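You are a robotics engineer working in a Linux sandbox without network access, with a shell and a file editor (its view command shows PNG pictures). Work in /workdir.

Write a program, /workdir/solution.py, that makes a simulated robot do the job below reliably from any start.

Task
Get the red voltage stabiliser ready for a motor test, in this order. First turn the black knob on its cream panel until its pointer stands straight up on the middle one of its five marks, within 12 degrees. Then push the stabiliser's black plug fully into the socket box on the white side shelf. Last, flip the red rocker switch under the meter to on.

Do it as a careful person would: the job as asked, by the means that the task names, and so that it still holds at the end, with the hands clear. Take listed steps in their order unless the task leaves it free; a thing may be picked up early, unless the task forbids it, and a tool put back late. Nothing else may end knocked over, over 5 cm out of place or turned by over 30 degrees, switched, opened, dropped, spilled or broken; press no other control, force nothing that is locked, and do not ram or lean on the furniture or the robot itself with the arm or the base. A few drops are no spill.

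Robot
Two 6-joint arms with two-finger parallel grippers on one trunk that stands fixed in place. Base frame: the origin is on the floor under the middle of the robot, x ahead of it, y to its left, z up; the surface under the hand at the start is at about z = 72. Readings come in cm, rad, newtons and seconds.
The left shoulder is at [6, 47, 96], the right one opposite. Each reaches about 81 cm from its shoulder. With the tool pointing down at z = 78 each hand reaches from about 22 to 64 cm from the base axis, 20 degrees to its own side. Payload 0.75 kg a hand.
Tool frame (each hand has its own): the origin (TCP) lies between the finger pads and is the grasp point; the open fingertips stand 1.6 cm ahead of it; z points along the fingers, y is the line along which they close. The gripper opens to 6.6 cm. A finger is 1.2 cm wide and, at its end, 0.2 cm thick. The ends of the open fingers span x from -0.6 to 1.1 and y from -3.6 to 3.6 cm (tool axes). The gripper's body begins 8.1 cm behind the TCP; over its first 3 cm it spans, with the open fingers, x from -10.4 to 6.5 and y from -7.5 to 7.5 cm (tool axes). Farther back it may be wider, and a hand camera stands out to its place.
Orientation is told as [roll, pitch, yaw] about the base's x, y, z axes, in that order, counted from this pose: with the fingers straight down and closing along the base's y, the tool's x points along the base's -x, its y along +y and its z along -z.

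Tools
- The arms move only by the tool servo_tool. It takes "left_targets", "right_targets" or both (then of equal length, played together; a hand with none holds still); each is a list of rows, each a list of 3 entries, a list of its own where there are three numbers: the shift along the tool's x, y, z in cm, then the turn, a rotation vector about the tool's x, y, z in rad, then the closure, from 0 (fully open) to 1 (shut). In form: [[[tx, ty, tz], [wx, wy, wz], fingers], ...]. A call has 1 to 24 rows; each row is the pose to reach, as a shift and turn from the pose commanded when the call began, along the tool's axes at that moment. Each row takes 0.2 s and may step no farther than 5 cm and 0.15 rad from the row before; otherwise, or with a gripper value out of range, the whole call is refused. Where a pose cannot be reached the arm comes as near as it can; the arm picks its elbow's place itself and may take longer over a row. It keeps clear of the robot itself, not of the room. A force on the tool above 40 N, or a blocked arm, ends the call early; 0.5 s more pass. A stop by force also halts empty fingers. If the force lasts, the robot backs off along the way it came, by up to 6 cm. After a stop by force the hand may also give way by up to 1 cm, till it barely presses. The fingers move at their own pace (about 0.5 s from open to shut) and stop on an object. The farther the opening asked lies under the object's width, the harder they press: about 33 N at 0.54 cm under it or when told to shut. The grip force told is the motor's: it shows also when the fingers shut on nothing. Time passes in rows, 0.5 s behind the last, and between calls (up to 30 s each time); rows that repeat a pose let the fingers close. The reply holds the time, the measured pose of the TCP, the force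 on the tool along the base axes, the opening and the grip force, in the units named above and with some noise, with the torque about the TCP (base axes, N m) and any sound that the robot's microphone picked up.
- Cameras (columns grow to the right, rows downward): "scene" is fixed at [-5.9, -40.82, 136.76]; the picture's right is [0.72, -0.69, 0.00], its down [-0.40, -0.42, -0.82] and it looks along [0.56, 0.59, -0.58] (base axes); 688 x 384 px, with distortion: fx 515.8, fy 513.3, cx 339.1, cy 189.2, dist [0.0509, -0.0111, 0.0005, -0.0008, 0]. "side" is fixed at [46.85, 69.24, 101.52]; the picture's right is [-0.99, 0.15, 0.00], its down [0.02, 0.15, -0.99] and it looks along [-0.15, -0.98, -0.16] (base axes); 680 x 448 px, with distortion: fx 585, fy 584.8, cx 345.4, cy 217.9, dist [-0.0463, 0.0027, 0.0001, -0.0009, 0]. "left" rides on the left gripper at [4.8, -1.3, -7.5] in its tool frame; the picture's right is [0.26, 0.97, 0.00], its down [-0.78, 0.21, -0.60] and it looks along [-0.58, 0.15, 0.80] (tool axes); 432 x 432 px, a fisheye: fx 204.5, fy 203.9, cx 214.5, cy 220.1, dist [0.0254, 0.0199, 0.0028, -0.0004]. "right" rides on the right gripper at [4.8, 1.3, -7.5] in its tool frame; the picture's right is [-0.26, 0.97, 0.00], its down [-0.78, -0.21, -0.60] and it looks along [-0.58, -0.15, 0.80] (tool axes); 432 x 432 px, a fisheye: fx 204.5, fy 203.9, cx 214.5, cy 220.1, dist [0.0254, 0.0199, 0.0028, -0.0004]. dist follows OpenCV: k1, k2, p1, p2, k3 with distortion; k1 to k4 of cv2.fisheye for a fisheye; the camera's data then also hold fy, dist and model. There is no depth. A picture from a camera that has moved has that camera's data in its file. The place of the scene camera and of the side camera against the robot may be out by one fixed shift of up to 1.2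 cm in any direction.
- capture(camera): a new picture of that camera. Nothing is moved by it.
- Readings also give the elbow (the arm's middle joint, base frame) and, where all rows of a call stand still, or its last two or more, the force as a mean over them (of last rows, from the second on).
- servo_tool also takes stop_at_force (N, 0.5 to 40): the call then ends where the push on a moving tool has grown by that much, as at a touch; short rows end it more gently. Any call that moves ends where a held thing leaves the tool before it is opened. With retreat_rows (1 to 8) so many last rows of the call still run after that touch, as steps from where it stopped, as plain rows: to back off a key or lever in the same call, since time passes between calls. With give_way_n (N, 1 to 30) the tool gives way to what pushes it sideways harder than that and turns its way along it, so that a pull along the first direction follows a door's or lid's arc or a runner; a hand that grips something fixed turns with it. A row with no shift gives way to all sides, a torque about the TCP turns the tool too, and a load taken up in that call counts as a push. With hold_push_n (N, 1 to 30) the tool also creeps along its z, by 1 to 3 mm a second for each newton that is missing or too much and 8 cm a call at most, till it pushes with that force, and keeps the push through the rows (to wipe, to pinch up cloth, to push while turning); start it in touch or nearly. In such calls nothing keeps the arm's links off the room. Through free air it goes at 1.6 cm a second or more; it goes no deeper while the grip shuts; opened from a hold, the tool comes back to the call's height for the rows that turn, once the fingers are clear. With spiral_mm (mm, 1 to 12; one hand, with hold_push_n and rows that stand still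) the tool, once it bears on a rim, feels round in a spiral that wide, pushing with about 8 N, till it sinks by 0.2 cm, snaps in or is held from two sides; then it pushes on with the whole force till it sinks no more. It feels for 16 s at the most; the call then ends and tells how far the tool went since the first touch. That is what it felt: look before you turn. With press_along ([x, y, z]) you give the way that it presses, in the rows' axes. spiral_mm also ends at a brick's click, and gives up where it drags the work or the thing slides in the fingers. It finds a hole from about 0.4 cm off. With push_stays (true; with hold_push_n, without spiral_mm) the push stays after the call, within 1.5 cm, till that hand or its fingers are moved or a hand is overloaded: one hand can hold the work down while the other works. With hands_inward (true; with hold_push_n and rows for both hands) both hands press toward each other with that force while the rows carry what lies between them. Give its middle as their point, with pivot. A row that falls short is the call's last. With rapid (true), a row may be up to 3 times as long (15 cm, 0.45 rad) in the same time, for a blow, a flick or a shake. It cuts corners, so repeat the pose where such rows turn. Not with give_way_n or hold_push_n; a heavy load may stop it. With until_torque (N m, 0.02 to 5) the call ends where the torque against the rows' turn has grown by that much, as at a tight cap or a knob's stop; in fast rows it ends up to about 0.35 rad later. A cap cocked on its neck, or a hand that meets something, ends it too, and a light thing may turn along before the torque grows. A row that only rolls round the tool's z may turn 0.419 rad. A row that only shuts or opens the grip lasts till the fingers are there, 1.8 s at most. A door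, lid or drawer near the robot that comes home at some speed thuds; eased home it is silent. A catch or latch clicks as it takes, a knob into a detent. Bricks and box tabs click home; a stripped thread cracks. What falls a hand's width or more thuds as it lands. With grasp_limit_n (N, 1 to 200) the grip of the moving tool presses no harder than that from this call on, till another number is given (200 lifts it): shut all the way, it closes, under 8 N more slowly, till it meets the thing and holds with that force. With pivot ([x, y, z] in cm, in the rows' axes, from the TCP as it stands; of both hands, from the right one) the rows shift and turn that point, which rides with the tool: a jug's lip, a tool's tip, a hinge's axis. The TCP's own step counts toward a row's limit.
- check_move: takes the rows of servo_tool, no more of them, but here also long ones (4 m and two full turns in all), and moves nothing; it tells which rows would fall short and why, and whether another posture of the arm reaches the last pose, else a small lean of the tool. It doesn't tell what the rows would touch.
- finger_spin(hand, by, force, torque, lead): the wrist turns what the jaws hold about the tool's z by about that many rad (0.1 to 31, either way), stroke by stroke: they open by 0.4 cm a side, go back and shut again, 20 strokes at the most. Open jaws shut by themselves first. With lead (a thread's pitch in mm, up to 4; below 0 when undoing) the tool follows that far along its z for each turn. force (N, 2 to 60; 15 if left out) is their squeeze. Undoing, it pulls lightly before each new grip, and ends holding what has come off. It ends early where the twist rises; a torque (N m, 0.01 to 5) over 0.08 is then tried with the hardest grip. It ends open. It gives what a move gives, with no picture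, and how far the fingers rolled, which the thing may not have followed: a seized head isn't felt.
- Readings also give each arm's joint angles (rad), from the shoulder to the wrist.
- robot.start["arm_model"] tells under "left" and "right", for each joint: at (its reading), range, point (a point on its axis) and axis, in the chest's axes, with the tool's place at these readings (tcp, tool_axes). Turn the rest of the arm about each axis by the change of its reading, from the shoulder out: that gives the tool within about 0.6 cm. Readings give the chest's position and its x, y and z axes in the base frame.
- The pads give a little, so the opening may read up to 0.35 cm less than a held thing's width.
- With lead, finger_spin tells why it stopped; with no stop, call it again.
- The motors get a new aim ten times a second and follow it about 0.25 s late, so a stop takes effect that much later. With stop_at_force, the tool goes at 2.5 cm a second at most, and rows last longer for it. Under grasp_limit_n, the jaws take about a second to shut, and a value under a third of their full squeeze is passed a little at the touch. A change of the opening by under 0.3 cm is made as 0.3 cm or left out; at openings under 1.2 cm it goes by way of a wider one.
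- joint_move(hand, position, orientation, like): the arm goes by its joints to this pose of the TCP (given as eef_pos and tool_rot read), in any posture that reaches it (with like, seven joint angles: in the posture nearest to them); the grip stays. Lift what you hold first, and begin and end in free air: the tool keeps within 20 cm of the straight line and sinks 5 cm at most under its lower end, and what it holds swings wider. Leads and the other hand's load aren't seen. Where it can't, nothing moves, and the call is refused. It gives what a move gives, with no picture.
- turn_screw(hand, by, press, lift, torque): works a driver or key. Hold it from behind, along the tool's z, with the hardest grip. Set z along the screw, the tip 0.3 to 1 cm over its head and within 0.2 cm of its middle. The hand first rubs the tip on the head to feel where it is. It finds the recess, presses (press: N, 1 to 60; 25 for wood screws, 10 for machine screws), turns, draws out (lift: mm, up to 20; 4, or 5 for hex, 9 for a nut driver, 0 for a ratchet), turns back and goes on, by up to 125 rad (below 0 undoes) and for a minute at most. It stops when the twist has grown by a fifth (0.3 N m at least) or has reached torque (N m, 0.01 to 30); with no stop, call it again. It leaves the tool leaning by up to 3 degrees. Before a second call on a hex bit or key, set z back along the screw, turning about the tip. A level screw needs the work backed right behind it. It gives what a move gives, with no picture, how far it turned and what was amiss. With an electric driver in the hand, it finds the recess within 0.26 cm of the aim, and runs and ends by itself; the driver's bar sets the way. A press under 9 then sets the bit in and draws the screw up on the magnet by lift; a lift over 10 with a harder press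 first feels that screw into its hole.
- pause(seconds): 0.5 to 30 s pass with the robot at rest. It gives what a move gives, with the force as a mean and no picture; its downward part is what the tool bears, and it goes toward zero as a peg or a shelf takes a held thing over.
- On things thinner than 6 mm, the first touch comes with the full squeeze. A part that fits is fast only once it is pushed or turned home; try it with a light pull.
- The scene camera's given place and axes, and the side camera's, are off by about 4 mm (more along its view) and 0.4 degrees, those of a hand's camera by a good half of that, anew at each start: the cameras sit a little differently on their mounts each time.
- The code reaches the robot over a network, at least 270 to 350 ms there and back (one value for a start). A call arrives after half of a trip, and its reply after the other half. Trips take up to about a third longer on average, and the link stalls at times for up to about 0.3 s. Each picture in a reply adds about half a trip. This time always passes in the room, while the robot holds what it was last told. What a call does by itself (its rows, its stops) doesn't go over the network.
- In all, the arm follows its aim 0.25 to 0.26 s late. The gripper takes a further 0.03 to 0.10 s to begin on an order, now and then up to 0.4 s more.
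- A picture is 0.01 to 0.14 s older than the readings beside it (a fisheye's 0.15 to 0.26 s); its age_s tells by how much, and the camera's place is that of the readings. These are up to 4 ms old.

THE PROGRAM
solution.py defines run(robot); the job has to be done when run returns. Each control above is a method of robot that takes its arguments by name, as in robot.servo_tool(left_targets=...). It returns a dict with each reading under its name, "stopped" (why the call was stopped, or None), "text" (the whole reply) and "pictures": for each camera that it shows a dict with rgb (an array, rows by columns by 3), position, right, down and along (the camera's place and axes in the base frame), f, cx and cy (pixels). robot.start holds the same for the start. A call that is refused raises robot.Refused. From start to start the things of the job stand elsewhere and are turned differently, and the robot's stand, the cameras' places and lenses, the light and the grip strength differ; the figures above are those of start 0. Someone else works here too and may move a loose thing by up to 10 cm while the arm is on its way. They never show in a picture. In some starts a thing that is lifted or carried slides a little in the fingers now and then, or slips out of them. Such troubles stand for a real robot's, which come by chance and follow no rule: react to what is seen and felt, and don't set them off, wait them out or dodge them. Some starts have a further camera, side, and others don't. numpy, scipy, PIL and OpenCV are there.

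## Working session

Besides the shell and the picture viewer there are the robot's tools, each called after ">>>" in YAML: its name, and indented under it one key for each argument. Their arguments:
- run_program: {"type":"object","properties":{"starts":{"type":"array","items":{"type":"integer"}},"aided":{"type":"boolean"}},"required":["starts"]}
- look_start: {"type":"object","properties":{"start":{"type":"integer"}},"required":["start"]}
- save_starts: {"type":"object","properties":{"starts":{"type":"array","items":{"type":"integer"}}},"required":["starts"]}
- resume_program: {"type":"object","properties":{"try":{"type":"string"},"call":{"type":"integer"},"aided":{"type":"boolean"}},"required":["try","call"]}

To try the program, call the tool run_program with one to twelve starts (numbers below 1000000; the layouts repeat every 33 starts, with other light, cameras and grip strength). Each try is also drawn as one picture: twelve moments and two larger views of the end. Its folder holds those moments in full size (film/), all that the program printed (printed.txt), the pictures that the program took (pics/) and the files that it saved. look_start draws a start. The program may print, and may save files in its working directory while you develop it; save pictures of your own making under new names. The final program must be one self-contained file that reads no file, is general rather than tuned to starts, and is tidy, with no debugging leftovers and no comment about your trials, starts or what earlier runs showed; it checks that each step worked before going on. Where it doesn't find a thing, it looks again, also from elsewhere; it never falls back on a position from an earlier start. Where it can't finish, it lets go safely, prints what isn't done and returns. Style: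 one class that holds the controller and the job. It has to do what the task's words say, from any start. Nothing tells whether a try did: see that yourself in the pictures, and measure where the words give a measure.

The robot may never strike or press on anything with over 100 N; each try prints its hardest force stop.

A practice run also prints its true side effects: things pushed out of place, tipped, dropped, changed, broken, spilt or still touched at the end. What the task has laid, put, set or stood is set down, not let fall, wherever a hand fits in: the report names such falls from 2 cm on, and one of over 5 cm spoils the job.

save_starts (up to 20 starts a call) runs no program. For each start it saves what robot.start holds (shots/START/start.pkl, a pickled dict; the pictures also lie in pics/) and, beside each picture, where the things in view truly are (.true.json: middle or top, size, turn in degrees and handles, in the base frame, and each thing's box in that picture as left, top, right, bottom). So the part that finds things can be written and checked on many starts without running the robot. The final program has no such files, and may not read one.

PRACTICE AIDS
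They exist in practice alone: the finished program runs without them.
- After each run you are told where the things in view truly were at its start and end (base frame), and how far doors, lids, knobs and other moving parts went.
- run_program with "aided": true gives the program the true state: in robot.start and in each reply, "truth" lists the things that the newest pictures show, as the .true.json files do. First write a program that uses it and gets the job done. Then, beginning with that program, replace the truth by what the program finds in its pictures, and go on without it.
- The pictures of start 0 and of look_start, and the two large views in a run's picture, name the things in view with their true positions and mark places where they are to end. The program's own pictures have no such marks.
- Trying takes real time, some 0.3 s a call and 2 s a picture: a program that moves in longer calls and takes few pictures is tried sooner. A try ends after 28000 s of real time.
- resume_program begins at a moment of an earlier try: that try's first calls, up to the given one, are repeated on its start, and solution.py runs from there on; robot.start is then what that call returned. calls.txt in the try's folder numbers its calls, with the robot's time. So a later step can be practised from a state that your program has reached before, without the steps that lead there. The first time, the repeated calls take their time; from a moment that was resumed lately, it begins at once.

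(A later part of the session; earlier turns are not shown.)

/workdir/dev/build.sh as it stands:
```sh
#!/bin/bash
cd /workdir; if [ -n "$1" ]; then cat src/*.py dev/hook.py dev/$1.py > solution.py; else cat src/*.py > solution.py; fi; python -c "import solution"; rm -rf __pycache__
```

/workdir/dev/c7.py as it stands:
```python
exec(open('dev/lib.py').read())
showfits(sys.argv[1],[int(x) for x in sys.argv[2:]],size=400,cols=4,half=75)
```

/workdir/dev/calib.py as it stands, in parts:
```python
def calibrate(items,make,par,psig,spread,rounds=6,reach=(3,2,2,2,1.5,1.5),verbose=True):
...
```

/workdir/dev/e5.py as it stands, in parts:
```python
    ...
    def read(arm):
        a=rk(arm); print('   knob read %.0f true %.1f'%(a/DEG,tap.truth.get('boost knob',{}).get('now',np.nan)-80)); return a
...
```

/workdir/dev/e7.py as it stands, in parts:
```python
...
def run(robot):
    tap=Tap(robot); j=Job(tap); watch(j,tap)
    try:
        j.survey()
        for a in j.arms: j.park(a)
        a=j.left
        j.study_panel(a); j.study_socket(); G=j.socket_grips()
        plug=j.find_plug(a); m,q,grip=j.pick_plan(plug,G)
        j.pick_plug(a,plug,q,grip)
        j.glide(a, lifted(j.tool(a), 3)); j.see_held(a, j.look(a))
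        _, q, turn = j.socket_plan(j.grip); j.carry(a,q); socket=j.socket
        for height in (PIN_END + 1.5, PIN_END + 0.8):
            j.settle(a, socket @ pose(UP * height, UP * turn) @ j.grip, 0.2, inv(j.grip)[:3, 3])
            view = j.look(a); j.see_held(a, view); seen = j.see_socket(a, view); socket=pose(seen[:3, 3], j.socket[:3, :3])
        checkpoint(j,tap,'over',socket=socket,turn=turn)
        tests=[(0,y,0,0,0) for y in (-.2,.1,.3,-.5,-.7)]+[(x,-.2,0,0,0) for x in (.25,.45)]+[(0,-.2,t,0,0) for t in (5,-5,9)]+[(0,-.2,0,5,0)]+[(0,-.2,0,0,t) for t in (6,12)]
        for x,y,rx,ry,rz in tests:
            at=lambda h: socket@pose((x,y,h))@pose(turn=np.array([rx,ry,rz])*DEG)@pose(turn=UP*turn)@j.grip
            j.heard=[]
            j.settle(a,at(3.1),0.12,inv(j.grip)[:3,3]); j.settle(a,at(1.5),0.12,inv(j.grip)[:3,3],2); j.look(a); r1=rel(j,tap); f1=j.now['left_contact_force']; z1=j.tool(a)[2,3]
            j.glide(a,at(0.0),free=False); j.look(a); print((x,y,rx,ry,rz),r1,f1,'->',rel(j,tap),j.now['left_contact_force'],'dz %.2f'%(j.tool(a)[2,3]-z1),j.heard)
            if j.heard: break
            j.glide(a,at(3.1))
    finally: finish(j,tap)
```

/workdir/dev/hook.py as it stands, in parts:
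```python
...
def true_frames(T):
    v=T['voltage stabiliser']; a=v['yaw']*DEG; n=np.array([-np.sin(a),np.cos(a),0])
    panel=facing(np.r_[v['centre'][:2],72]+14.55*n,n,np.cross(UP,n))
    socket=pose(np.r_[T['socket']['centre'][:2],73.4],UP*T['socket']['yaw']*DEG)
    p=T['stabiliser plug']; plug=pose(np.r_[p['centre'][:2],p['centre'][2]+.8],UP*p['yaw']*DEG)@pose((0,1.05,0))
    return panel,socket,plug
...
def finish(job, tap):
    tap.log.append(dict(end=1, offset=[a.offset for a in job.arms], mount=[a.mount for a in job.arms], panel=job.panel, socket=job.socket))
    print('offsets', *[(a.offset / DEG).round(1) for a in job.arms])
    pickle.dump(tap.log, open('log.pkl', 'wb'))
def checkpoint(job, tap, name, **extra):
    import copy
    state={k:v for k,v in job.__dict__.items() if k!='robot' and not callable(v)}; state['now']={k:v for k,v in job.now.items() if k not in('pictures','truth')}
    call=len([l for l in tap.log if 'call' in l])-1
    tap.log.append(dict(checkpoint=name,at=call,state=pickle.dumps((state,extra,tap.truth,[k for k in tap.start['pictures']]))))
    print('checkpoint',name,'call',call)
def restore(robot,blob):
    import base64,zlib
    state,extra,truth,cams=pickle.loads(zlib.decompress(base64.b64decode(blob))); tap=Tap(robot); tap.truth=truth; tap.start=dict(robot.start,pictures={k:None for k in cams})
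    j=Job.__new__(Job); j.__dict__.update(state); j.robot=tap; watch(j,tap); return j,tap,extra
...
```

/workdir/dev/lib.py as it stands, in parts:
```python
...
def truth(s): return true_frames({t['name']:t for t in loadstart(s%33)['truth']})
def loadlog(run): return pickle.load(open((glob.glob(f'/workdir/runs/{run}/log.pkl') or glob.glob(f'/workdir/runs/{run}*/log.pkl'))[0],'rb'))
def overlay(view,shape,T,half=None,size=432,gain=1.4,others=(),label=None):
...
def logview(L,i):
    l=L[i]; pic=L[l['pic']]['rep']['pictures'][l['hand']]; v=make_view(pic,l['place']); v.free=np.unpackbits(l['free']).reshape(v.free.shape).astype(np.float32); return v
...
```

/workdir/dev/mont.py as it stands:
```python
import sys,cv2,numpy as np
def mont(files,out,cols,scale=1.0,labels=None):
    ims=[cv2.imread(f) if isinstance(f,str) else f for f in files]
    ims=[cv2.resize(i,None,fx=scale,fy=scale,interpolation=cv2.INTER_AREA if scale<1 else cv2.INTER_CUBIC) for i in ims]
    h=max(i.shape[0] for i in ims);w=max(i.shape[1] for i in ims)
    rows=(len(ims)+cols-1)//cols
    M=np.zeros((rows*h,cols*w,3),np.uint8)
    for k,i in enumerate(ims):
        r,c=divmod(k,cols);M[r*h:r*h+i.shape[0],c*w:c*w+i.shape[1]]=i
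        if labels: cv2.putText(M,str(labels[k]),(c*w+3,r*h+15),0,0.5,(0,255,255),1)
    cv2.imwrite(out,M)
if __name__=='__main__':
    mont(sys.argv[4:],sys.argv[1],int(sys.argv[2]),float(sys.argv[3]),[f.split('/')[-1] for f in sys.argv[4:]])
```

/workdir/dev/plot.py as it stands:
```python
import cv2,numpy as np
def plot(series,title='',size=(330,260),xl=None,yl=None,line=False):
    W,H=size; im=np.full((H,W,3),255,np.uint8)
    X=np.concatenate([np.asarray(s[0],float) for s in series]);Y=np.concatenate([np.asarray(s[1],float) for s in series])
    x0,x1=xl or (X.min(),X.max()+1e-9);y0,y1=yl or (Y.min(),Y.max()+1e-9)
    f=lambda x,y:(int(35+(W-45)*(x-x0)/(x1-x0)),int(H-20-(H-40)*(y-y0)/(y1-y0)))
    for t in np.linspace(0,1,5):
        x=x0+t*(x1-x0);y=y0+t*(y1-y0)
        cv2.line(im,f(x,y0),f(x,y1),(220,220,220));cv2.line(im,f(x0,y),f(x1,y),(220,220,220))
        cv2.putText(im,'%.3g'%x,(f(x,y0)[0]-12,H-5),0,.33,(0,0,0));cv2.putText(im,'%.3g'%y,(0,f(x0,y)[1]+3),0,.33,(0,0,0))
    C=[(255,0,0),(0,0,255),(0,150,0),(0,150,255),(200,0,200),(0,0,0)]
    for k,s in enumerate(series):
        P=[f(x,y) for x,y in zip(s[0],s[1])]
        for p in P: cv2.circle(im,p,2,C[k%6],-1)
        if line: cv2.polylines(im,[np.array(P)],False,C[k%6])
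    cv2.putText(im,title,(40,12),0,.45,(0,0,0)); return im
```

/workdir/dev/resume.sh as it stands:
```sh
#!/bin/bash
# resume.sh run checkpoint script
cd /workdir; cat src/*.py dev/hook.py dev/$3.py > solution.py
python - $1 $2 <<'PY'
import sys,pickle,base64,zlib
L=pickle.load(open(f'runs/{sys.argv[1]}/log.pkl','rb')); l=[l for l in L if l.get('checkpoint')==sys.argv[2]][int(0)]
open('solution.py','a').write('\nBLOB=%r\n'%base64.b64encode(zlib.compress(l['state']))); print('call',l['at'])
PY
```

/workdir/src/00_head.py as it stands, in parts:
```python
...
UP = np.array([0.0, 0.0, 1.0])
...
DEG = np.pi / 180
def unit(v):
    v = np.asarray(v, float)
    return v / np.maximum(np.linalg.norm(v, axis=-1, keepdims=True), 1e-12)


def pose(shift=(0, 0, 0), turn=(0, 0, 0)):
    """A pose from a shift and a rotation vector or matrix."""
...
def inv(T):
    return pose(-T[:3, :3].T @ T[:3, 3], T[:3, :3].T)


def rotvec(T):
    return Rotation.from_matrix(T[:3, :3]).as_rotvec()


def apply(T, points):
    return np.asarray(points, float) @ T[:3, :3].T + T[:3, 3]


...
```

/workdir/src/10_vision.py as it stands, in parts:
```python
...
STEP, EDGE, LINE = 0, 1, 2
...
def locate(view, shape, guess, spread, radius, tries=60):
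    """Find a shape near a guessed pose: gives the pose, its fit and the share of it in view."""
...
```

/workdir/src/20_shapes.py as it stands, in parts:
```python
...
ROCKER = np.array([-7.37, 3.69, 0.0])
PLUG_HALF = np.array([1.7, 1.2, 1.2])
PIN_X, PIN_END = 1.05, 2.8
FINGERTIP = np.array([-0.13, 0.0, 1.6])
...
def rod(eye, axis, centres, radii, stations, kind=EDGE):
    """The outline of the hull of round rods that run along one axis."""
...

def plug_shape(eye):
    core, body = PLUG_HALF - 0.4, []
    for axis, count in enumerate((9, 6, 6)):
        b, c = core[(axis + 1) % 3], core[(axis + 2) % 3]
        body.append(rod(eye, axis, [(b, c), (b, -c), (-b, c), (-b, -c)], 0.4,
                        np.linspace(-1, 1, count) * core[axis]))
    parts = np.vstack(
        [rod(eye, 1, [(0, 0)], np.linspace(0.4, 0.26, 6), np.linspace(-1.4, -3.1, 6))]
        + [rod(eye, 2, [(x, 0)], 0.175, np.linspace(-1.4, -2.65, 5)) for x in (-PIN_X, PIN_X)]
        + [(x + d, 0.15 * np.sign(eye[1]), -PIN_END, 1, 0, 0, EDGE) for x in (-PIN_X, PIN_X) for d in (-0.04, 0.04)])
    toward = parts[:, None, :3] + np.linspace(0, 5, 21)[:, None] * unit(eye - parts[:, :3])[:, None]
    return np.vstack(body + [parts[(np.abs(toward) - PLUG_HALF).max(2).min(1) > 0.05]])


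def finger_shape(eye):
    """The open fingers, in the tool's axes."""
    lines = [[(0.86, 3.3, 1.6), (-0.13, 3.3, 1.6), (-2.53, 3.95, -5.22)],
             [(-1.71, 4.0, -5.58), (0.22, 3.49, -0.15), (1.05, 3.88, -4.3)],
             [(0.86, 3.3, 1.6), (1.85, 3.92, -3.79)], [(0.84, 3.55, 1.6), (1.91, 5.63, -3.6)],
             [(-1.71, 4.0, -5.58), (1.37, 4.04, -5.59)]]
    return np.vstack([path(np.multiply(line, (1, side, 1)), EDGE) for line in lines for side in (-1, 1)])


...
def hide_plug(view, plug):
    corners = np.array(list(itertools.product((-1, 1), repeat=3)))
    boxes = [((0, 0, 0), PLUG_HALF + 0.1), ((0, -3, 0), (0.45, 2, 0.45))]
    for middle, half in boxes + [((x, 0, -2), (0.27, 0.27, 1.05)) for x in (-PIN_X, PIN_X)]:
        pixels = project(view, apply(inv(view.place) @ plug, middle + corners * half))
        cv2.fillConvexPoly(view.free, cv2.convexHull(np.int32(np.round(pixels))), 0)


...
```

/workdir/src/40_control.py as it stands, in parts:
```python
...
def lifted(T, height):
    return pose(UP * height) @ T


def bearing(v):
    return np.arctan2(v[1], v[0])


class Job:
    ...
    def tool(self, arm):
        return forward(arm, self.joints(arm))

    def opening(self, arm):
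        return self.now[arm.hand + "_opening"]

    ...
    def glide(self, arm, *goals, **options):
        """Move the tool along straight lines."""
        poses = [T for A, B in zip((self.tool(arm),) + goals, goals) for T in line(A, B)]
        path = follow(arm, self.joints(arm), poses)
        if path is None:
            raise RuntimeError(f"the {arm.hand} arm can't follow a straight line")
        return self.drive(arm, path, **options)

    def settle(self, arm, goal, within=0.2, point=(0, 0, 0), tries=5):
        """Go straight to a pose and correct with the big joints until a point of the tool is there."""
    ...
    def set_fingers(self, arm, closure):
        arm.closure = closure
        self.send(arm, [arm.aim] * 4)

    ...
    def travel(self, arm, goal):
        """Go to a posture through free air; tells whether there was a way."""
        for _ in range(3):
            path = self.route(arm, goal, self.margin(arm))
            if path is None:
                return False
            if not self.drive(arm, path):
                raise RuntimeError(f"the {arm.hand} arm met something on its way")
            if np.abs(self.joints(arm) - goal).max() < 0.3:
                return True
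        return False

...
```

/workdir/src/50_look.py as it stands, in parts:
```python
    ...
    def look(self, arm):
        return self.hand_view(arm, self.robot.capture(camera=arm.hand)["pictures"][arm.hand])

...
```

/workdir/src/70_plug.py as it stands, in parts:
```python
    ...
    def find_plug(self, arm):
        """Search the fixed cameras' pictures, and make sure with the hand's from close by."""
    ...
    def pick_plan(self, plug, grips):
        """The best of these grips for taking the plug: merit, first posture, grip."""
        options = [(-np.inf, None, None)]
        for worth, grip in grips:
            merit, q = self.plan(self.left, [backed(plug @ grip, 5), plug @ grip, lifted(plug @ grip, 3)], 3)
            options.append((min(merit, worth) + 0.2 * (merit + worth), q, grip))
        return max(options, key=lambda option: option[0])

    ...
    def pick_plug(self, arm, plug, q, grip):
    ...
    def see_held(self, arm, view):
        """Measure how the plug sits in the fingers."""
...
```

View /workdir/dev/m.png

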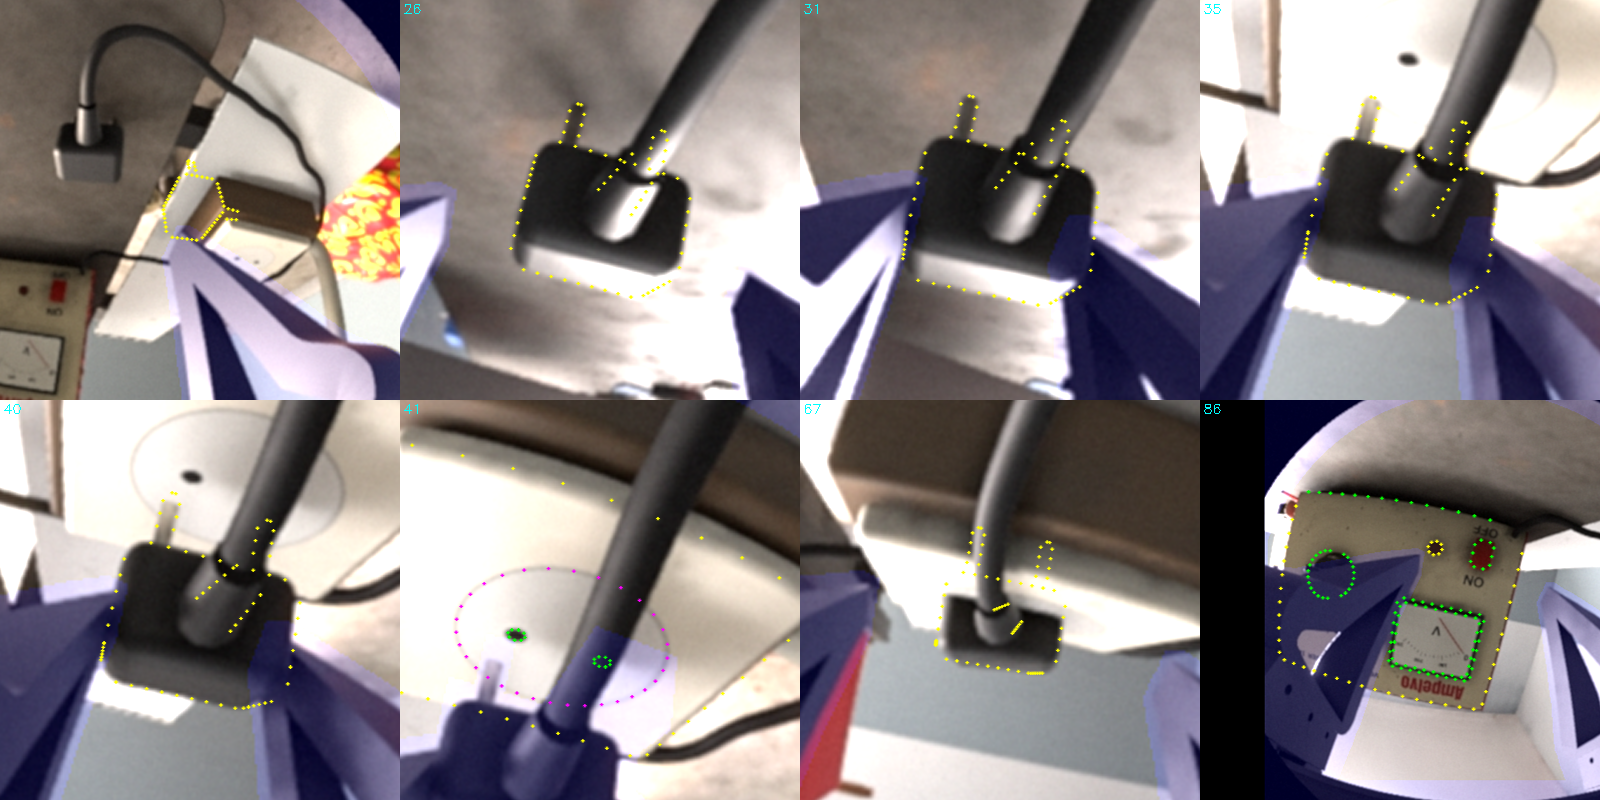

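```bash
cd /workdir && python dev/c7.py 014_start1 19 22 25 30
```

```text
(no output)
```

View /workdir/dev/m.png

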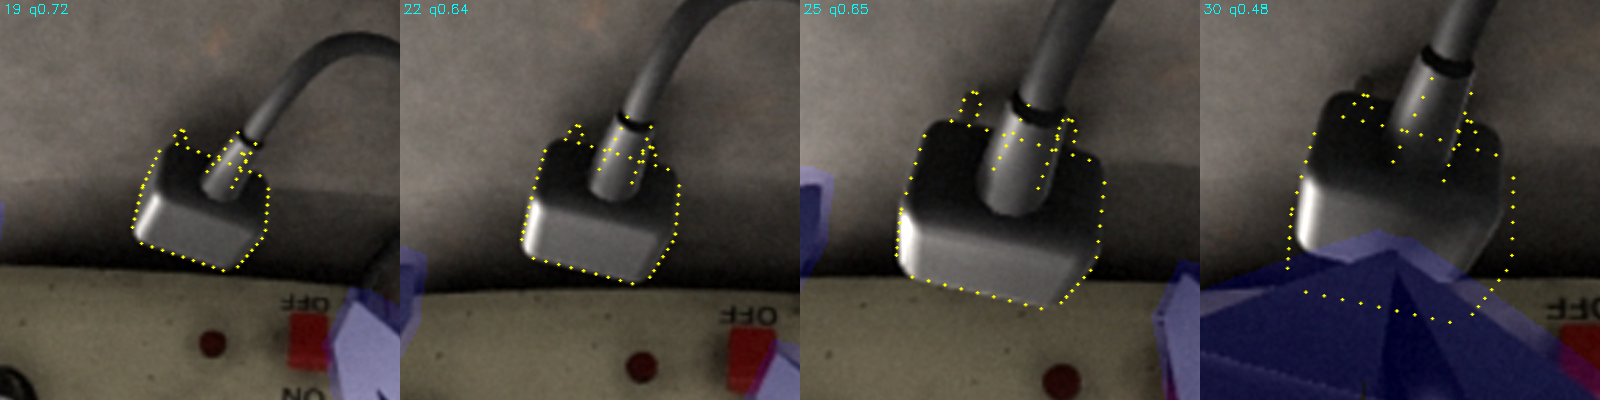

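```bash
cd /workdir && cat dev/calib.py; python - <<'E'
exec(open('dev/lib.py').read())
for run in ['009_start2','009_start3','010_start2','010_start3','011_start1','011_start3','012_start1','012_start3','013_start13','014_start1']:
    L=loadlog(run); out=[]
    for i,l in enumerate(L):
        if l.get('fit')=='plug_shape':
            r=L[l['pic']]['rep']; t=[t for t in r['truth'] if t['name']=='stabiliser plug']
            eye=apply(inv(l['T']),l['place'][:3,3])
            out.append('%d(q%.2f t%s op%.0f eye %d,%d,%d)'%(i,l['q'],t[0]['tilt'] if t else '-',r[l['hand']+'_opening'],*eye))
    print(run,*out)
E
```

```text
def calibrate(items,make,par,psig,spread,rounds=6,reach=(3,2,2,2,1.5,1.5),verbose=True):
    par=np.array(par,float); par0=par.copy(); psig=np.broadcast_to(psig,par.shape)
    for it in range(rounds):
        H=np.diag(1/psig**2); g=-(par-par0)/psig**2; Q=[]; blocks=[]
        for I in items:
            v=I['view']; sh=make(par,I); sp=I.get('spread',spread); I['T'],q,vis=refine(v,sh,I['T'],sp,I['prior'],reaches=(reach[min(it,len(reach)-1)],2,1.5))[:3]; I['q']=q; Q.append(q)
            o,px,n=drawn(v,sh,I['T']); way,st=nearest_edges(v,o[:,6],px,n,2); w=2*st/(1+(way/.7)**2)**2
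            seen=inv(v.place)@I['T']; eye=inv(seen)[:3,3]
            A=np.column_stack([((project(v,apply(seen@pose(d[:3],d[3:]),o[:,:3]))-px)*n).sum(1) for d in 1e-4*np.eye(6)])/1e-4
            cols=[]
            for d in 1e-5*np.eye(len(par)):
                o2=make(par+d,I)(eye); cols.append(((project(v,apply(seen,o2[:,:3]))-px)*n).sum(1)/1e-5 if len(o2)==len(o) else np.zeros(len(o)))
            B=np.column_stack(cols); S=np.diag(1/np.square(sp)); off=inv(I['prior'])@I['T']
            Haa=np.linalg.inv((A.T*w)@A+S); Hab=(A.T*w)@B; ga=(A.T*w)@way-S@np.r_[off[:3,3],rotvec(off)]
            H+=(B.T*w)@B-Hab.T@Haa@Hab; g+=(B.T*w)@way-Hab.T@Haa@ga; blocks.append((Haa,Hab,ga))
        d=np.linalg.solve(H,g); par=par+d
        for I,(Haa,Hab,ga) in zip(items,blocks):
            s=Haa@(ga-Hab@d); I['T']=I['T']@pose(s[:3],s[3:])
        if verbose: print(it,'quality',np.round([np.min(Q),np.mean(Q)],3),'step',np.abs(d).max().round(3))
    return par,np.sqrt(np.diag(np.linalg.inv(H)))
009_start2Traceback (most recent call last):
  File "<stdin>", line 8, in <module>
KeyError: 'left_opening'
```

```bash
cd /workdir && python - <<'E'
exec(open('dev/lib.py').read())
for run in ['009_start2','009_start3','010_start2','010_start3','011_start1','011_start3','012_start1','012_start3','013_start13','014_start1']:
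    L=loadlog(run); out=[]
    for i,l in enumerate(L):
        if l.get('fit')=='plug_shape':
            r=L[l['pic']]['rep']; t=[t for t in r['truth'] if t['name']=='stabiliser plug']
            op=[x['rep'][l['hand']+'_opening'] for x in L[:i] if 'rep' in x and l['hand']+'_opening' in x['rep']][-1]
            eye=apply(inv(l['T']),l['place'][:3,3])
            out.append('%d(q%.0f t%s o%.0f %d,%d,%d)'%(i,l['q']*100,t[0]['tilt'] if t else '-',op,*eye))
    print(run,*out)
E
```

```text
009_start2
009_start3 19(q74 t0 o7 12,0,12)
010_start2 19(q80 t1 o7 6,11,11) 22(q74 t1 o7 -1,11,7) 25(q60 t1 o7 -1,8,6) 30(q69 t1 o3 -1,7,5) 35(q70 t12 o3 -1,7,4) 41(q69 t7 o3 -1,7,4) 45(q65 t6 o3 -1,7,4) 49(q60 t3 o3 -1,8,4)
010_start3 19(q73 t0 o7 11,2,12)
011_start1 19(q64 t1 o7 3,-12,9) 22(q70 t1 o7 2,-9,10) 25(q52 t1 o7 0,-8,5) 31(q62 t2 o3 1,-6,5)
011_start3 19(q72 t0 o7 12,0,12) 29(q67 t0 o7 0,11,9) 33(q66 t0 o7 1,8,5) 45(q72 t0 o7 11,2,12) 49(q58 t0 o7 1,10,9) 52(q68 t0 o7 1,8,6)
012_start1 19(q70 t1 o7 2,-11,10) 22(q63 t1 o7 1,-11,8) 26(q64 t1 o7 1,-8,5) 31(q72 t2 o3 1,-7,4) 37(q70 t1 o3 0,-8,4) 46(q65 t2 o3 0,-7,4) 52(q69 t1 o3 0,-8,4)
012_start3 19(q74 t0 o7 11,3,11) 29(q76 t0 o7 1,11,7) 33(q72 t0 o7 1,8,5) 46(q62 t0 o7 9,7,11) 49(q73 t0 o7 -1,10,8) 52(q76 t0 o7 -1,9,5) 57(q76 t0 o3 0,8,3) 62(q91 t4 o3 0,8,3) 66(q89 t1 o3 0,8,3) 73(q86 t1 o3 0,8,3)
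013_start13 19(q70 t1 o7 13,-3,11) 22(q68 t1 o7 1,-11,7) 26(q68 t1 o7 1,-9,3) 31(q61 t2 o3 1,-8,3) 35(q63 t1 o3 1,-8,3) 40(q60 t1 o3 1,-8,2) 67(q41 t8 o7 1,-14,1)
014_start1 19(q72 t1 o7 3,-11,10) 22(q64 t1 o7 1,-10,9) 25(q65 t1 o7 0,-8,5) 30(q48 t1 o0 0,-7,5) 36(q32 t1 o0 0,-7,5) 40(q23 t1 o0 0,-6,6)
```

```bash
cd /workdir && cat > dev/c11.py <<'E'
exec(open('dev/lib.py').read()); exec(open('dev/calib.py').read())
def make(p,I=None):
    hx,hy,hz,r,pe,pr,px,cz,c0,c1,ce=p
    H=np.array([hx,hy,hz])
    def shape(eye):
        core, body = H - r, []
        for axis, count in enumerate((9, 6, 6)):
            b, c = core[(axis + 1) % 3], core[(axis + 2) % 3]
            body.append(rod(eye, axis, [(b, c), (b, -c), (-b, c), (-b, -c)], r, np.linspace(-1, 1, count) * core[axis]))
        parts = np.vstack(
            [rod(eye, 1, [(cz, 0)], np.linspace(c0, c1, 6), np.linspace(-1.4, -3.1, 6))]
            + [rod(eye, 2, [(x, 0)], pr, np.linspace(-1.4, -2.65, 5)) for x in (-px, px)]
            + [(x+d, .15*np.sign(eye[1]), -pe, 1, 0, 0, EDGE) for x in (-px, px) for d in (-.04,.04)]
            + [(c1*np.sin(t), -ce, cz+c1*np.cos(t), np.cos(t), 0, -np.sin(t), EDGE) for t in (-.7,-.25,.25,.7)])
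        toward = parts[:, None, :3] + np.linspace(0, 5, 21)[:, None] * unit(eye - parts[:, :3])[:, None]
        return np.vstack(body + [parts[(np.abs(toward) - H).max(2).min(1) > 0.05]])
    return shape
items=[]
for run,ids in (('010_start2',(19,22,25)),('011_start3',(19,33,45,52)),('012_start1',(19,26,37,52)),('012_start3',(19,33,46,66)),('013_start13',(19,22,26,35)),('014_start1',(25,))):
    L=loadlog(run)
    for i in ids:
        T=L[i]['T']; T=pose(T[:3,3],UP*bearing(T[:3,0])) if 0 else T
        items.append(dict(view=logview(L,i),T=T,prior=pose(T[:3,3],UP*bearing(T[:3,0])),spread=[.6,.6,.6,.03,.03,.1]))
if __name__=='__main__':
    par=[1.7,1.2,1.2,.4,2.8,.175,1.05,0,.56,.43,3.3]
    for I in items:
        I['T']=locate(I['view'],make(par),I['prior'],I['spread'],8)[0]
    par,sd=calibrate(items,make,par,[.005,.2,.2,.1,.3,.05,.1,.3,.05,.05,.2],None,rounds=8,verbose=False)
    print(par.round(3),sd.round(3),np.round([I['q'] for I in items],2)); print(np.array([rotvec(inv(I['prior'])@I['T'])[0]/DEG for I in items]).round(1))
    mont([overlay(I['view'],make(par),I['T'],size=320) for I in items],'dev/m.png',5)
E
python dev/c11.py
```

```text
[1.7  1.25 1.22 0.49 2.82 0.18 1.06 0.08 0.6  0.41 3.29] [0.01 0.01 0.01 0.04 0.02 0.01 0.01 0.02 0.01 0.01 0.03] [0.85 0.79 0.78 0.63 0.63 0.7  0.71 0.72 0.68 0.8  0.85 0.71 0.66 0.61 0.91 0.7  0.81 0.78 0.65 0.72]
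[-1.1 -1.  -1.1  0.3 -0.9 -0.3 -0.  -1.2 -0.6 -0.1 -1.7 -0.3  2.1  0.2  0.  -1.4 -0.3  1.1  1.2 -1.2]
```

View /workdir/dev/m.png

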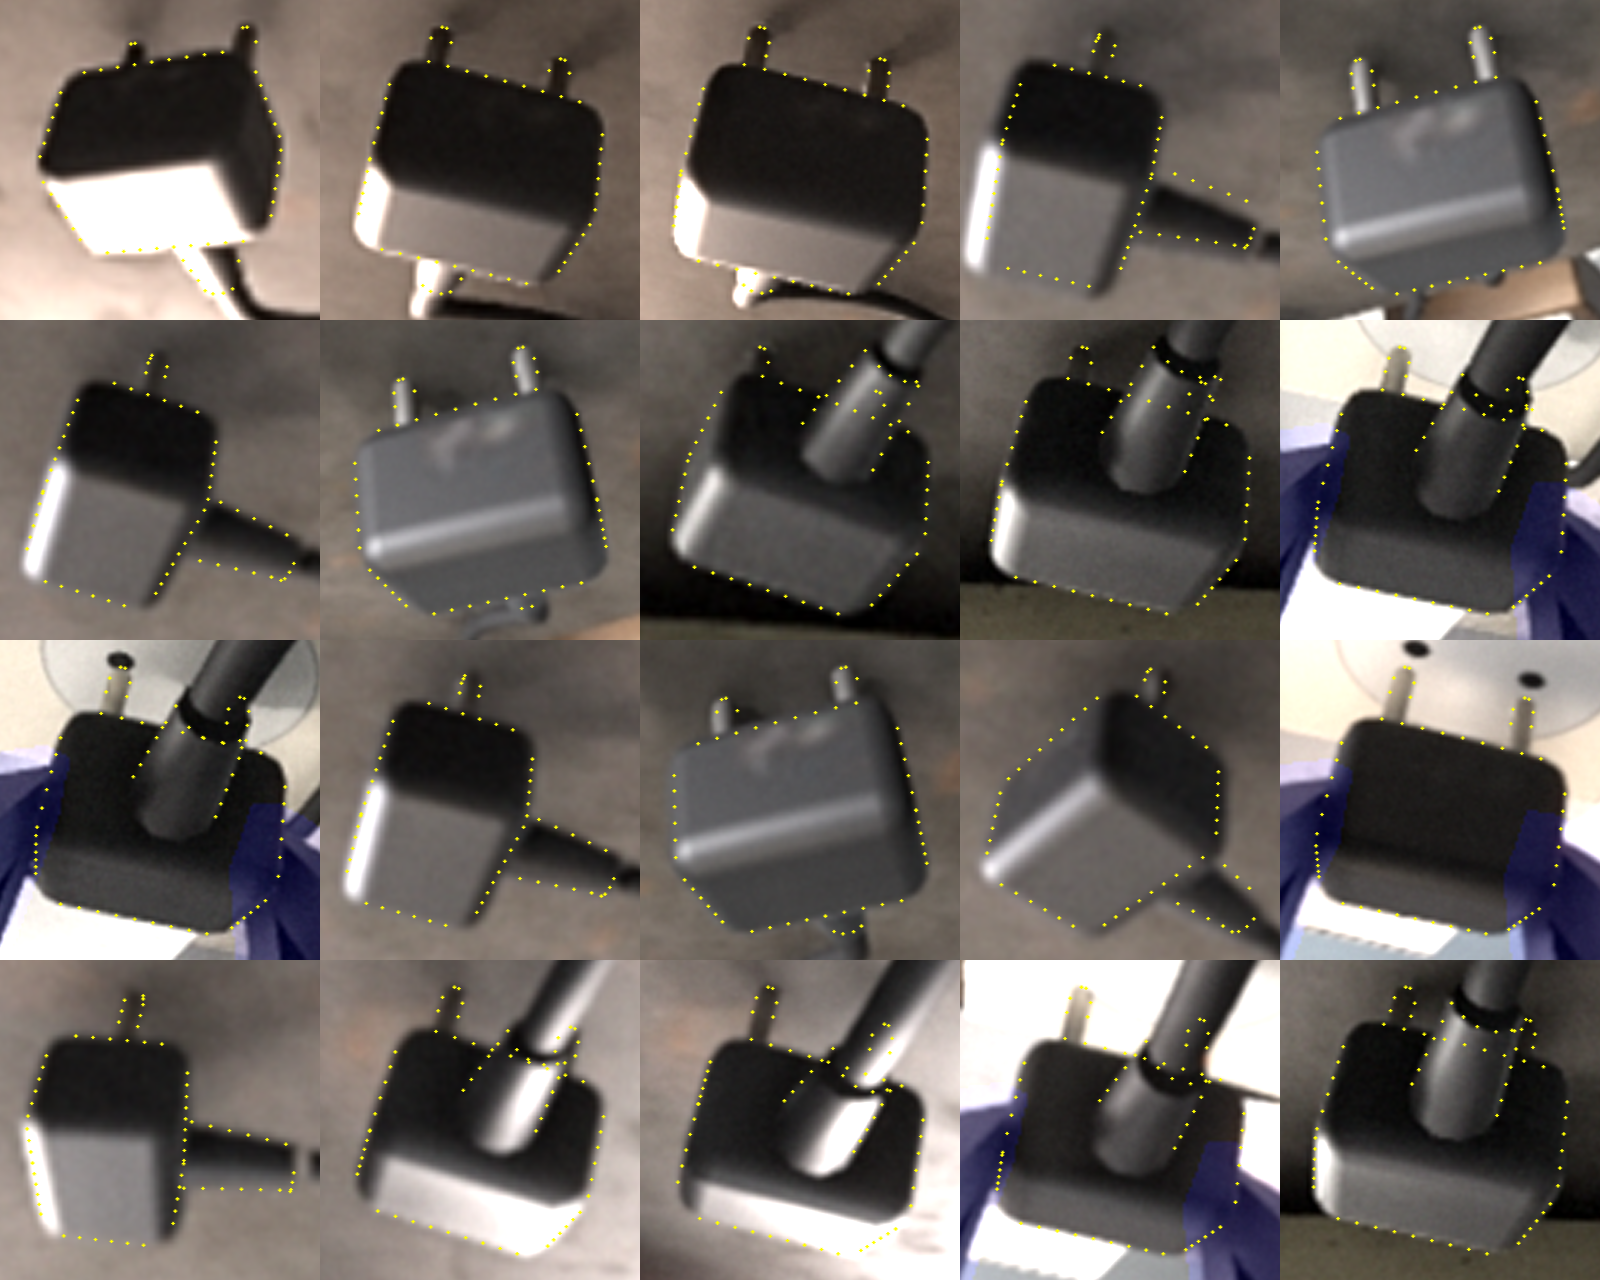

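```bash
cd /workdir && sed -i 's/hx,hy,hz,r,pe,pr,px,cz,c0,c1,ce=p/hx,hy,hz,r0,pe,pr,px,cz,c0,c1,ce,r1,r2=p/; s/core, body = H - r, \[\]/body = []/; s/            b, c = core\[(axis + 1) % 3\]/            r=(r0,r1,r2)[axis]; core=H-r; b, c = core[(axis + 1) % 3]/; s/np.linspace(-1, 1, count) \* core\[axis\]/np.linspace(-1, 1, count) * (H[axis]-.45)/; s/par=\[1.7,1.2,1.2,.4,2.8,.175,1.05,0,.56,.43,3.3\]/par=[1.7,1.2,1.2,.35,2.8,.175,1.05,0,.6,.41,3.3,.45,.35]/; s/\[.005,.2,.2,.1,.3,.05,.1,.3,.05,.05,.2\]/[.005,.2,.2,.1,.3,.05,.1,.01,.05,.05,.2,.1,.1]/' dev/c11.py && python dev/c11.py
```

```text
[1.7  1.23 1.12 0.22 2.82 0.17 1.06 0.01 0.6  0.41 3.19 0.41 0.53] [0.01 0.02 0.02 0.06 0.02 0.01 0.01 0.01 0.01 0.01 0.03 0.04 0.04] [0.88 0.8  0.78 0.69 0.65 0.77 0.73 0.73 0.75 0.82 0.82 0.78 0.66 0.65 0.91 0.7  0.81 0.77 0.74 0.73]
[-1.6 -0.1 -0.1  1.1 -0.6 -0.3  0.6 -0.8 -1.3 -2.  -1.8 -0.1  0.6  1.   0.1 -1.6 -0.6 -0.7 -0.5 -1.2]
```

```bash
cd /workdir && python - <<'E'
import re
p='src/20_shapes.py'; s=open(p).read()
a=s.index('def plug_shape'); b=s.index('def finger_shape')
s=s[:a]+'''def plug_shape(eye):
    body = []
    for axis, (count, radius) in enumerate(((9, 0.25), (6, 0.41), (6, 0.5))):
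        b, c = np.roll(PLUG_HALF, -axis)[1:] - radius
        body.append(rod(eye, axis, [(b, c), (b, -c), (-b, c), (-b, -c)], radius,
                        np.linspace(-1, 1, count) * (PLUG_HALF[axis] - 0.45)))
    parts = np.vstack(
        [rod(eye, 1, [(0, 0)], np.linspace(0.6, 0.41, 6), np.linspace(-1.4, -3.1, 6))]
        + [rod(eye, 2, [(x, 0)], 0.175, np.linspace(-1.4, -2.65, 5)) for x in (-PIN_X, PIN_X)]
        + [(x + d, 0.15 * np.sign(eye[1]), -PIN_END, 1, 0, 0, EDGE) for x in (-PIN_X, PIN_X) for d in (-0.04, 0.04)]
        + [(0.41 * np.sin(t), -3.22, 0.41 * np.cos(t), np.cos(t), 0, -np.sin(t), EDGE) for t in (-0.7, -0.25, 0.25, 0.7)])
    toward = parts[:, None, :3] + np.linspace(0, 5, 21)[:, None] * unit(eye - parts[:, :3])[:, None]
    return np.vstack(body + [parts[(np.abs(toward) - PLUG_HALF).max(2).min(1) > 0.05]])


'''+s[b:]
s=s.replace('PLUG_HALF = np.array([1.7, 1.2, 1.2])','PLUG_HALF = np.array([1.7, 1.23, 1.14])').replace('PIN_X, PIN_END = 1.05, 2.8','PIN_X, PIN_END, SEATED = 1.05, 2.82, 1.3')
s=s.replace('((0, -3, 0), (0.45, 2, 0.45))','((0, -3, 0), (0.6, 2, 0.6))')
open(p,'w').write(s)
p='dev/hook.py'; s=open(p).read(); s=s.replace("p['centre'][2]+.8]","p['centre'][2]+.85]").replace("pose((0,1.05,0))","pose((0,1.0,0))"); open(p,'w').write(s)
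p='dev/e7.py'; s=open(p).read()
s=s.replace("""        plug=j.find_plug(a); m,q,grip=j.pick_plan(plug,G)
        j.pick_plug(a,plug,q,grip)
        j.glide(a, lifted(j.tool(a), 3)); j.see_held(a, j.look(a))
""","""        for _ in range(3):
            plug=j.find_plug(a); m,q,grip=j.pick_plan(plug,G)
            j.pick_plug(a,plug,q,grip)
            if j.glide(a, lifted(j.tool(a), 3)): break
            j.set_fingers(a,0); a.holding=False
        checkpoint(j,tap,'up')
        j.see_held(a, j.look(a))
""").replace("        for x,y,rx,ry,rz in tests:\n","        for x,y,rx,ry,rz in tests:\n            if j.opening(a)<2: break\n")
open(p,'w').write(s)
E
dev/build.sh e7
```

```text
(no output)
```

>>> run_program:
  starts: [1]
  aided: true

```text
start 1: the program ran to its end; ended at 81 s after 38 calls; force stops 1, the hardest at 40 N; side effects: stabiliser plug is still touched; picture: runs/015_start1/film.png
truly, at the start (base frame, cm): boost knob middle [40.5, -16.1, 79.6], turned to 0.0 degrees (shut 0.0, open 160.0); stabiliser plug middle [40.8, -5.9, 74.0], turned -155.0 degrees; socket middle [53.7, 9.9, 72.5], turned 45.0 degrees; stabiliser switch middle [48.4, -7.6, 75.6], turned to -12.0 degrees (shut -12.0, open 12.0); voltage stabiliser middle [55.1, -22.8, 80.6], turned 50.0 degrees; purple slot pick middle [40.9, -26.6, 73.0], turned 140.0 degrees; bearing cup middle [38.4, -34.5, 72.8], turned 45.0 degrees; wooden tool handle middle [44.7, -32.6, 73.3], turned 146.0 degrees; stabiliser cord middle [54.0, 0.1, 71.3]; insulation film square middle [21.7, -35.9, 72.0], its own corners [[23.1, -36.8, 72.0], [22.7, -34.5, 72.0], [20.3, -34.9, 72.0], [20.7, -37.2, 72.0]], 100% lying open; insulation film square middle [23.8, -39.1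, 72.0], its own corners [[24.0, -40.8, 72.0], [25.5, -39.0, 72.0], [23.7, -37.5, 72.0], [22.2, -39.2, 72.0]], 100% lying open; insulation film square middle [19.2, -38.4, 72.0], its own corners [[20.2, -39.7, 72.0], [20.5, -37.4, 72.0], [18.1, -37.1, 72.0], [17.8, -39.4, 72.0]], 100% lying open; insulation film square middle [21.3, -41.7, 72.0], its own corners [[20.9, -43.3, 72.0], [22.9, -42.1, 72.0], [21.6, -40.0, 72.0], [19.7, -41.2, 72.0]], 100% lying open; insulation film square middle [16.6, -40.9, 72.0], its own corners [[17.2, -42.5, 72.0], [18.2, -40.4, 72.0], [16.0, -39.4, 72.0], [15.0, -41.5, 72.0]], 100% lying open
truly, at the end (base frame, cm): boost knob middle [40.5, -16.1, 79.6], turned to 0.0 degrees (shut 0.0, open 160.0); stabiliser plug middle [53.2, 10.5, 74.0], turned -135.0 degrees; socket middle [53.7, 9.9, 72.5], turned 45.0 degrees; stabiliser switch middle [48.4, -7.6, 75.6], turned to -12.0 degrees (shut -12.0, open 12.0); stabiliser cord middle [58.9, 2.7, 71.8]; insulation film square middle [23.8, -39.1, 72.0], its own corners [[24.0, -40.8, 72.0], [25.5, -39.0, 72.0], [23.7, -37.5, 72.0], [22.2, -39.2, 72.0]], 100% lying open; insulation film square middle [21.7, -35.9, 72.0], its own corners [[23.1, -36.8, 72.0], [22.7, -34.5, 72.0], [20.3, -34.9, 72.0], [20.7, -37.2, 72.0]], 100% lying open; voltage stabiliser middle [55.1, -22.8, 80.6], turned 50.0 degrees; insulation film square middle [21.3, -41.7, 72.0], its own corners [[20.9, -43.3, 72.0], [22.9, -42.1, 72.0], [21.6, -40.0, 72.0], [19.7, -41.2, 72.0]], 100% lying open; insulation film square middle [19.2, -38.4, 72.0], its own corners [[20.2, -39.7, 72.0], [20.5, -37.4, 72.0], [18.1, -37.1, 72.0], [17.8, -39.4, 72.0]], 100% lying open; bearing cup middle [38.4, -34.5, 72.8],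 turned 45.0 degrees; insulation film square middle [18.7, -44.2, 72.0], its own corners [[17.9, -45.7, 72.0], [20.2, -45.1, 72.0], [19.5, -42.7, 72.0], [17.3, -43.3, 72.0]], 100% lying open; insulation film square middle [16.6, -40.9, 72.0], its own corners [[17.2, -42.5, 72.0], [18.2, -40.4, 72.0], [16.0, -39.4, 72.0], [15.0, -41.5, 72.0]], 100% lying open; ball bearing middle [14.1, -45.7, 72.5], turned 45.0 degrees; small motor rotor middle [41.4, -47.9, 74.0], turned 107.0 degrees; wooden tool handle middle [44.7, -32.6, 73.3], turned 146.0 degrees
truly, parts that move: boost knob turns from 0 (shut) to 160 (open) degrees: 0 at the start, 0 to 0 on the way, 0 at the end; stabiliser switch turns from -12 (shut) to 12 (open) degrees: -12 at the start, -12 to -12 on the way, -12 at the end; voltmeter needle turns from 0 (shut) to 90 (open) degrees: -0 at the start, -0 to -0 on the way, -0 at the end
> study_panel left call 2
   fit#5 panel q=0.85 moved [ 1.05  0.16 -1.31] [-0.1 -2.5  2.3]
   fit#8 panel q=0.79 moved [-0.03  0.05  0.14] [-0.1 -0.4  0.3]
   fit#11 socket q=0.81 moved [0.42 0.43 0.14] [0.4 0.6 0. ]
   fit#14 socket q=0.85 moved [ 0.03  0.03 -0.03] [-0.2  0.4 -0.1]
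> find_plug left call 10
   fit#19 plug q=0.78 moved [ 0.02 -0.01 -0.  ] [-0.   0.7 -2.2]
> pick_plug left call 14
   fit#22 plug q=0.75 moved [ 0.1   0.09 -0.  ] [-0.7 -1.3  0.9]
   fit#26 plug q=0.63 moved [-0.06 -0.08 -0.01] [ 0.7  0.5 -2.5]
checkpoint up call 22
   fit#32 plug q=0.70 moved [0.04 0.12 0.03] [-0.7  0.5  0.1]
   fit#37 plug q=0.77 moved [ 0.01 -0.07 -0.07] [0.8 0.5 0.9]
   fit#38 socket q=0.67 moved [ 0.22  0.05 -0.01] [-0.1 -0.3  0.1]
   fit#41 plug q=0.78 moved [ 0.02 -0.    0.  ] [0.2 0.6 0.8]
   fit#42 socket q=0.59 moved [ 0.07  0.06 -0.03] [-0.1 -0.3 -0. ]
checkpoint over call 29
   [call 37 servo_tool stopped: stopped in row 5 (left hand): the force on the tool passed its limit at 40 N (the readings are from after the stop); the commanded pose is now the measured one]
(0, -0.2, 0, 0, 0) [ 0.02 -0.15  1.65] yaw -179 tilt 1 [-8.2, 6.1, 7.2] -> [ 0.07 -0.22  1.45] yaw -180 tilt 1 [0.3, 1.4, 5.5] dz -0.36 ['heard: snap']
offsets [-0.   0.3 -0.1  1.7  0.8  0.6] [-0. -0.  0.  0.  0. -0.]
```

```bash
cd /workdir && cat > dev/e8.py <<'E'
def rel(j,tap):
    P,S,G=true_frames(tap.truth); S=S if (S[:3,0]@j.socket[:3,0])>0 else S@pose(turn=UP*np.pi)
    d=inv(S)@G; return '%s yaw %.0f tilt %d'%(d[:3,3],bearing(d[:3,0])/DEG%360-180,tap.truth['stabiliser plug']['tilt'])
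def run(robot):
    j,tap,X=restore(robot,BLOB); socket,turn=X['socket'],X['turn']; a=j.left
    try:
        tests=[(0,y,0,0,0) for y in (.6,.45,.3,-.8,-.65,-.5)]+[(x,-.1,0,0,0) for x in (.55,.4,.25)]+[(0,-.1,t,0,0) for t in (12,8,5,-8)]+[(0,-.1,0,0,t) for t in (15,10,6)]+[(0,-.1,0,0,0)]
        for x,y,rx,ry,rz in tests:
            if j.opening(a)<2: break
            at=lambda h: socket@pose((x,y,h))@pose(turn=np.array([rx,ry,rz])*DEG)@pose(turn=UP*turn)@j.grip
            j.heard=[]
            j.settle(a,at(3.1),0.15,inv(j.grip)[:3,3],2); j.settle(a,at(1.75),0.12,inv(j.grip)[:3,3],2); j.look(a); r1=rel(j,tap); f1=j.now['left_contact_force']; z1=j.tool(a)[2,3]
            j.glide(a,at(0.9),free=False); j.look(a); print((x,y,rx,ry,rz),r1,np.int32(f1),'->',rel(j,tap),np.int32(j.now['left_contact_force']),'dz %.2f'%(j.tool(a)[2,3]-z1),j.heard)
            j.glide(a,at(3.1),free=False)
            if j.heard: j.look(a); print('pulled',rel(j,tap),j.now['left_contact_force'],j.heard)
    finally: finish(j,tap)
E
dev/resume.sh 015_start1 over e8
```

```text
call 29
```

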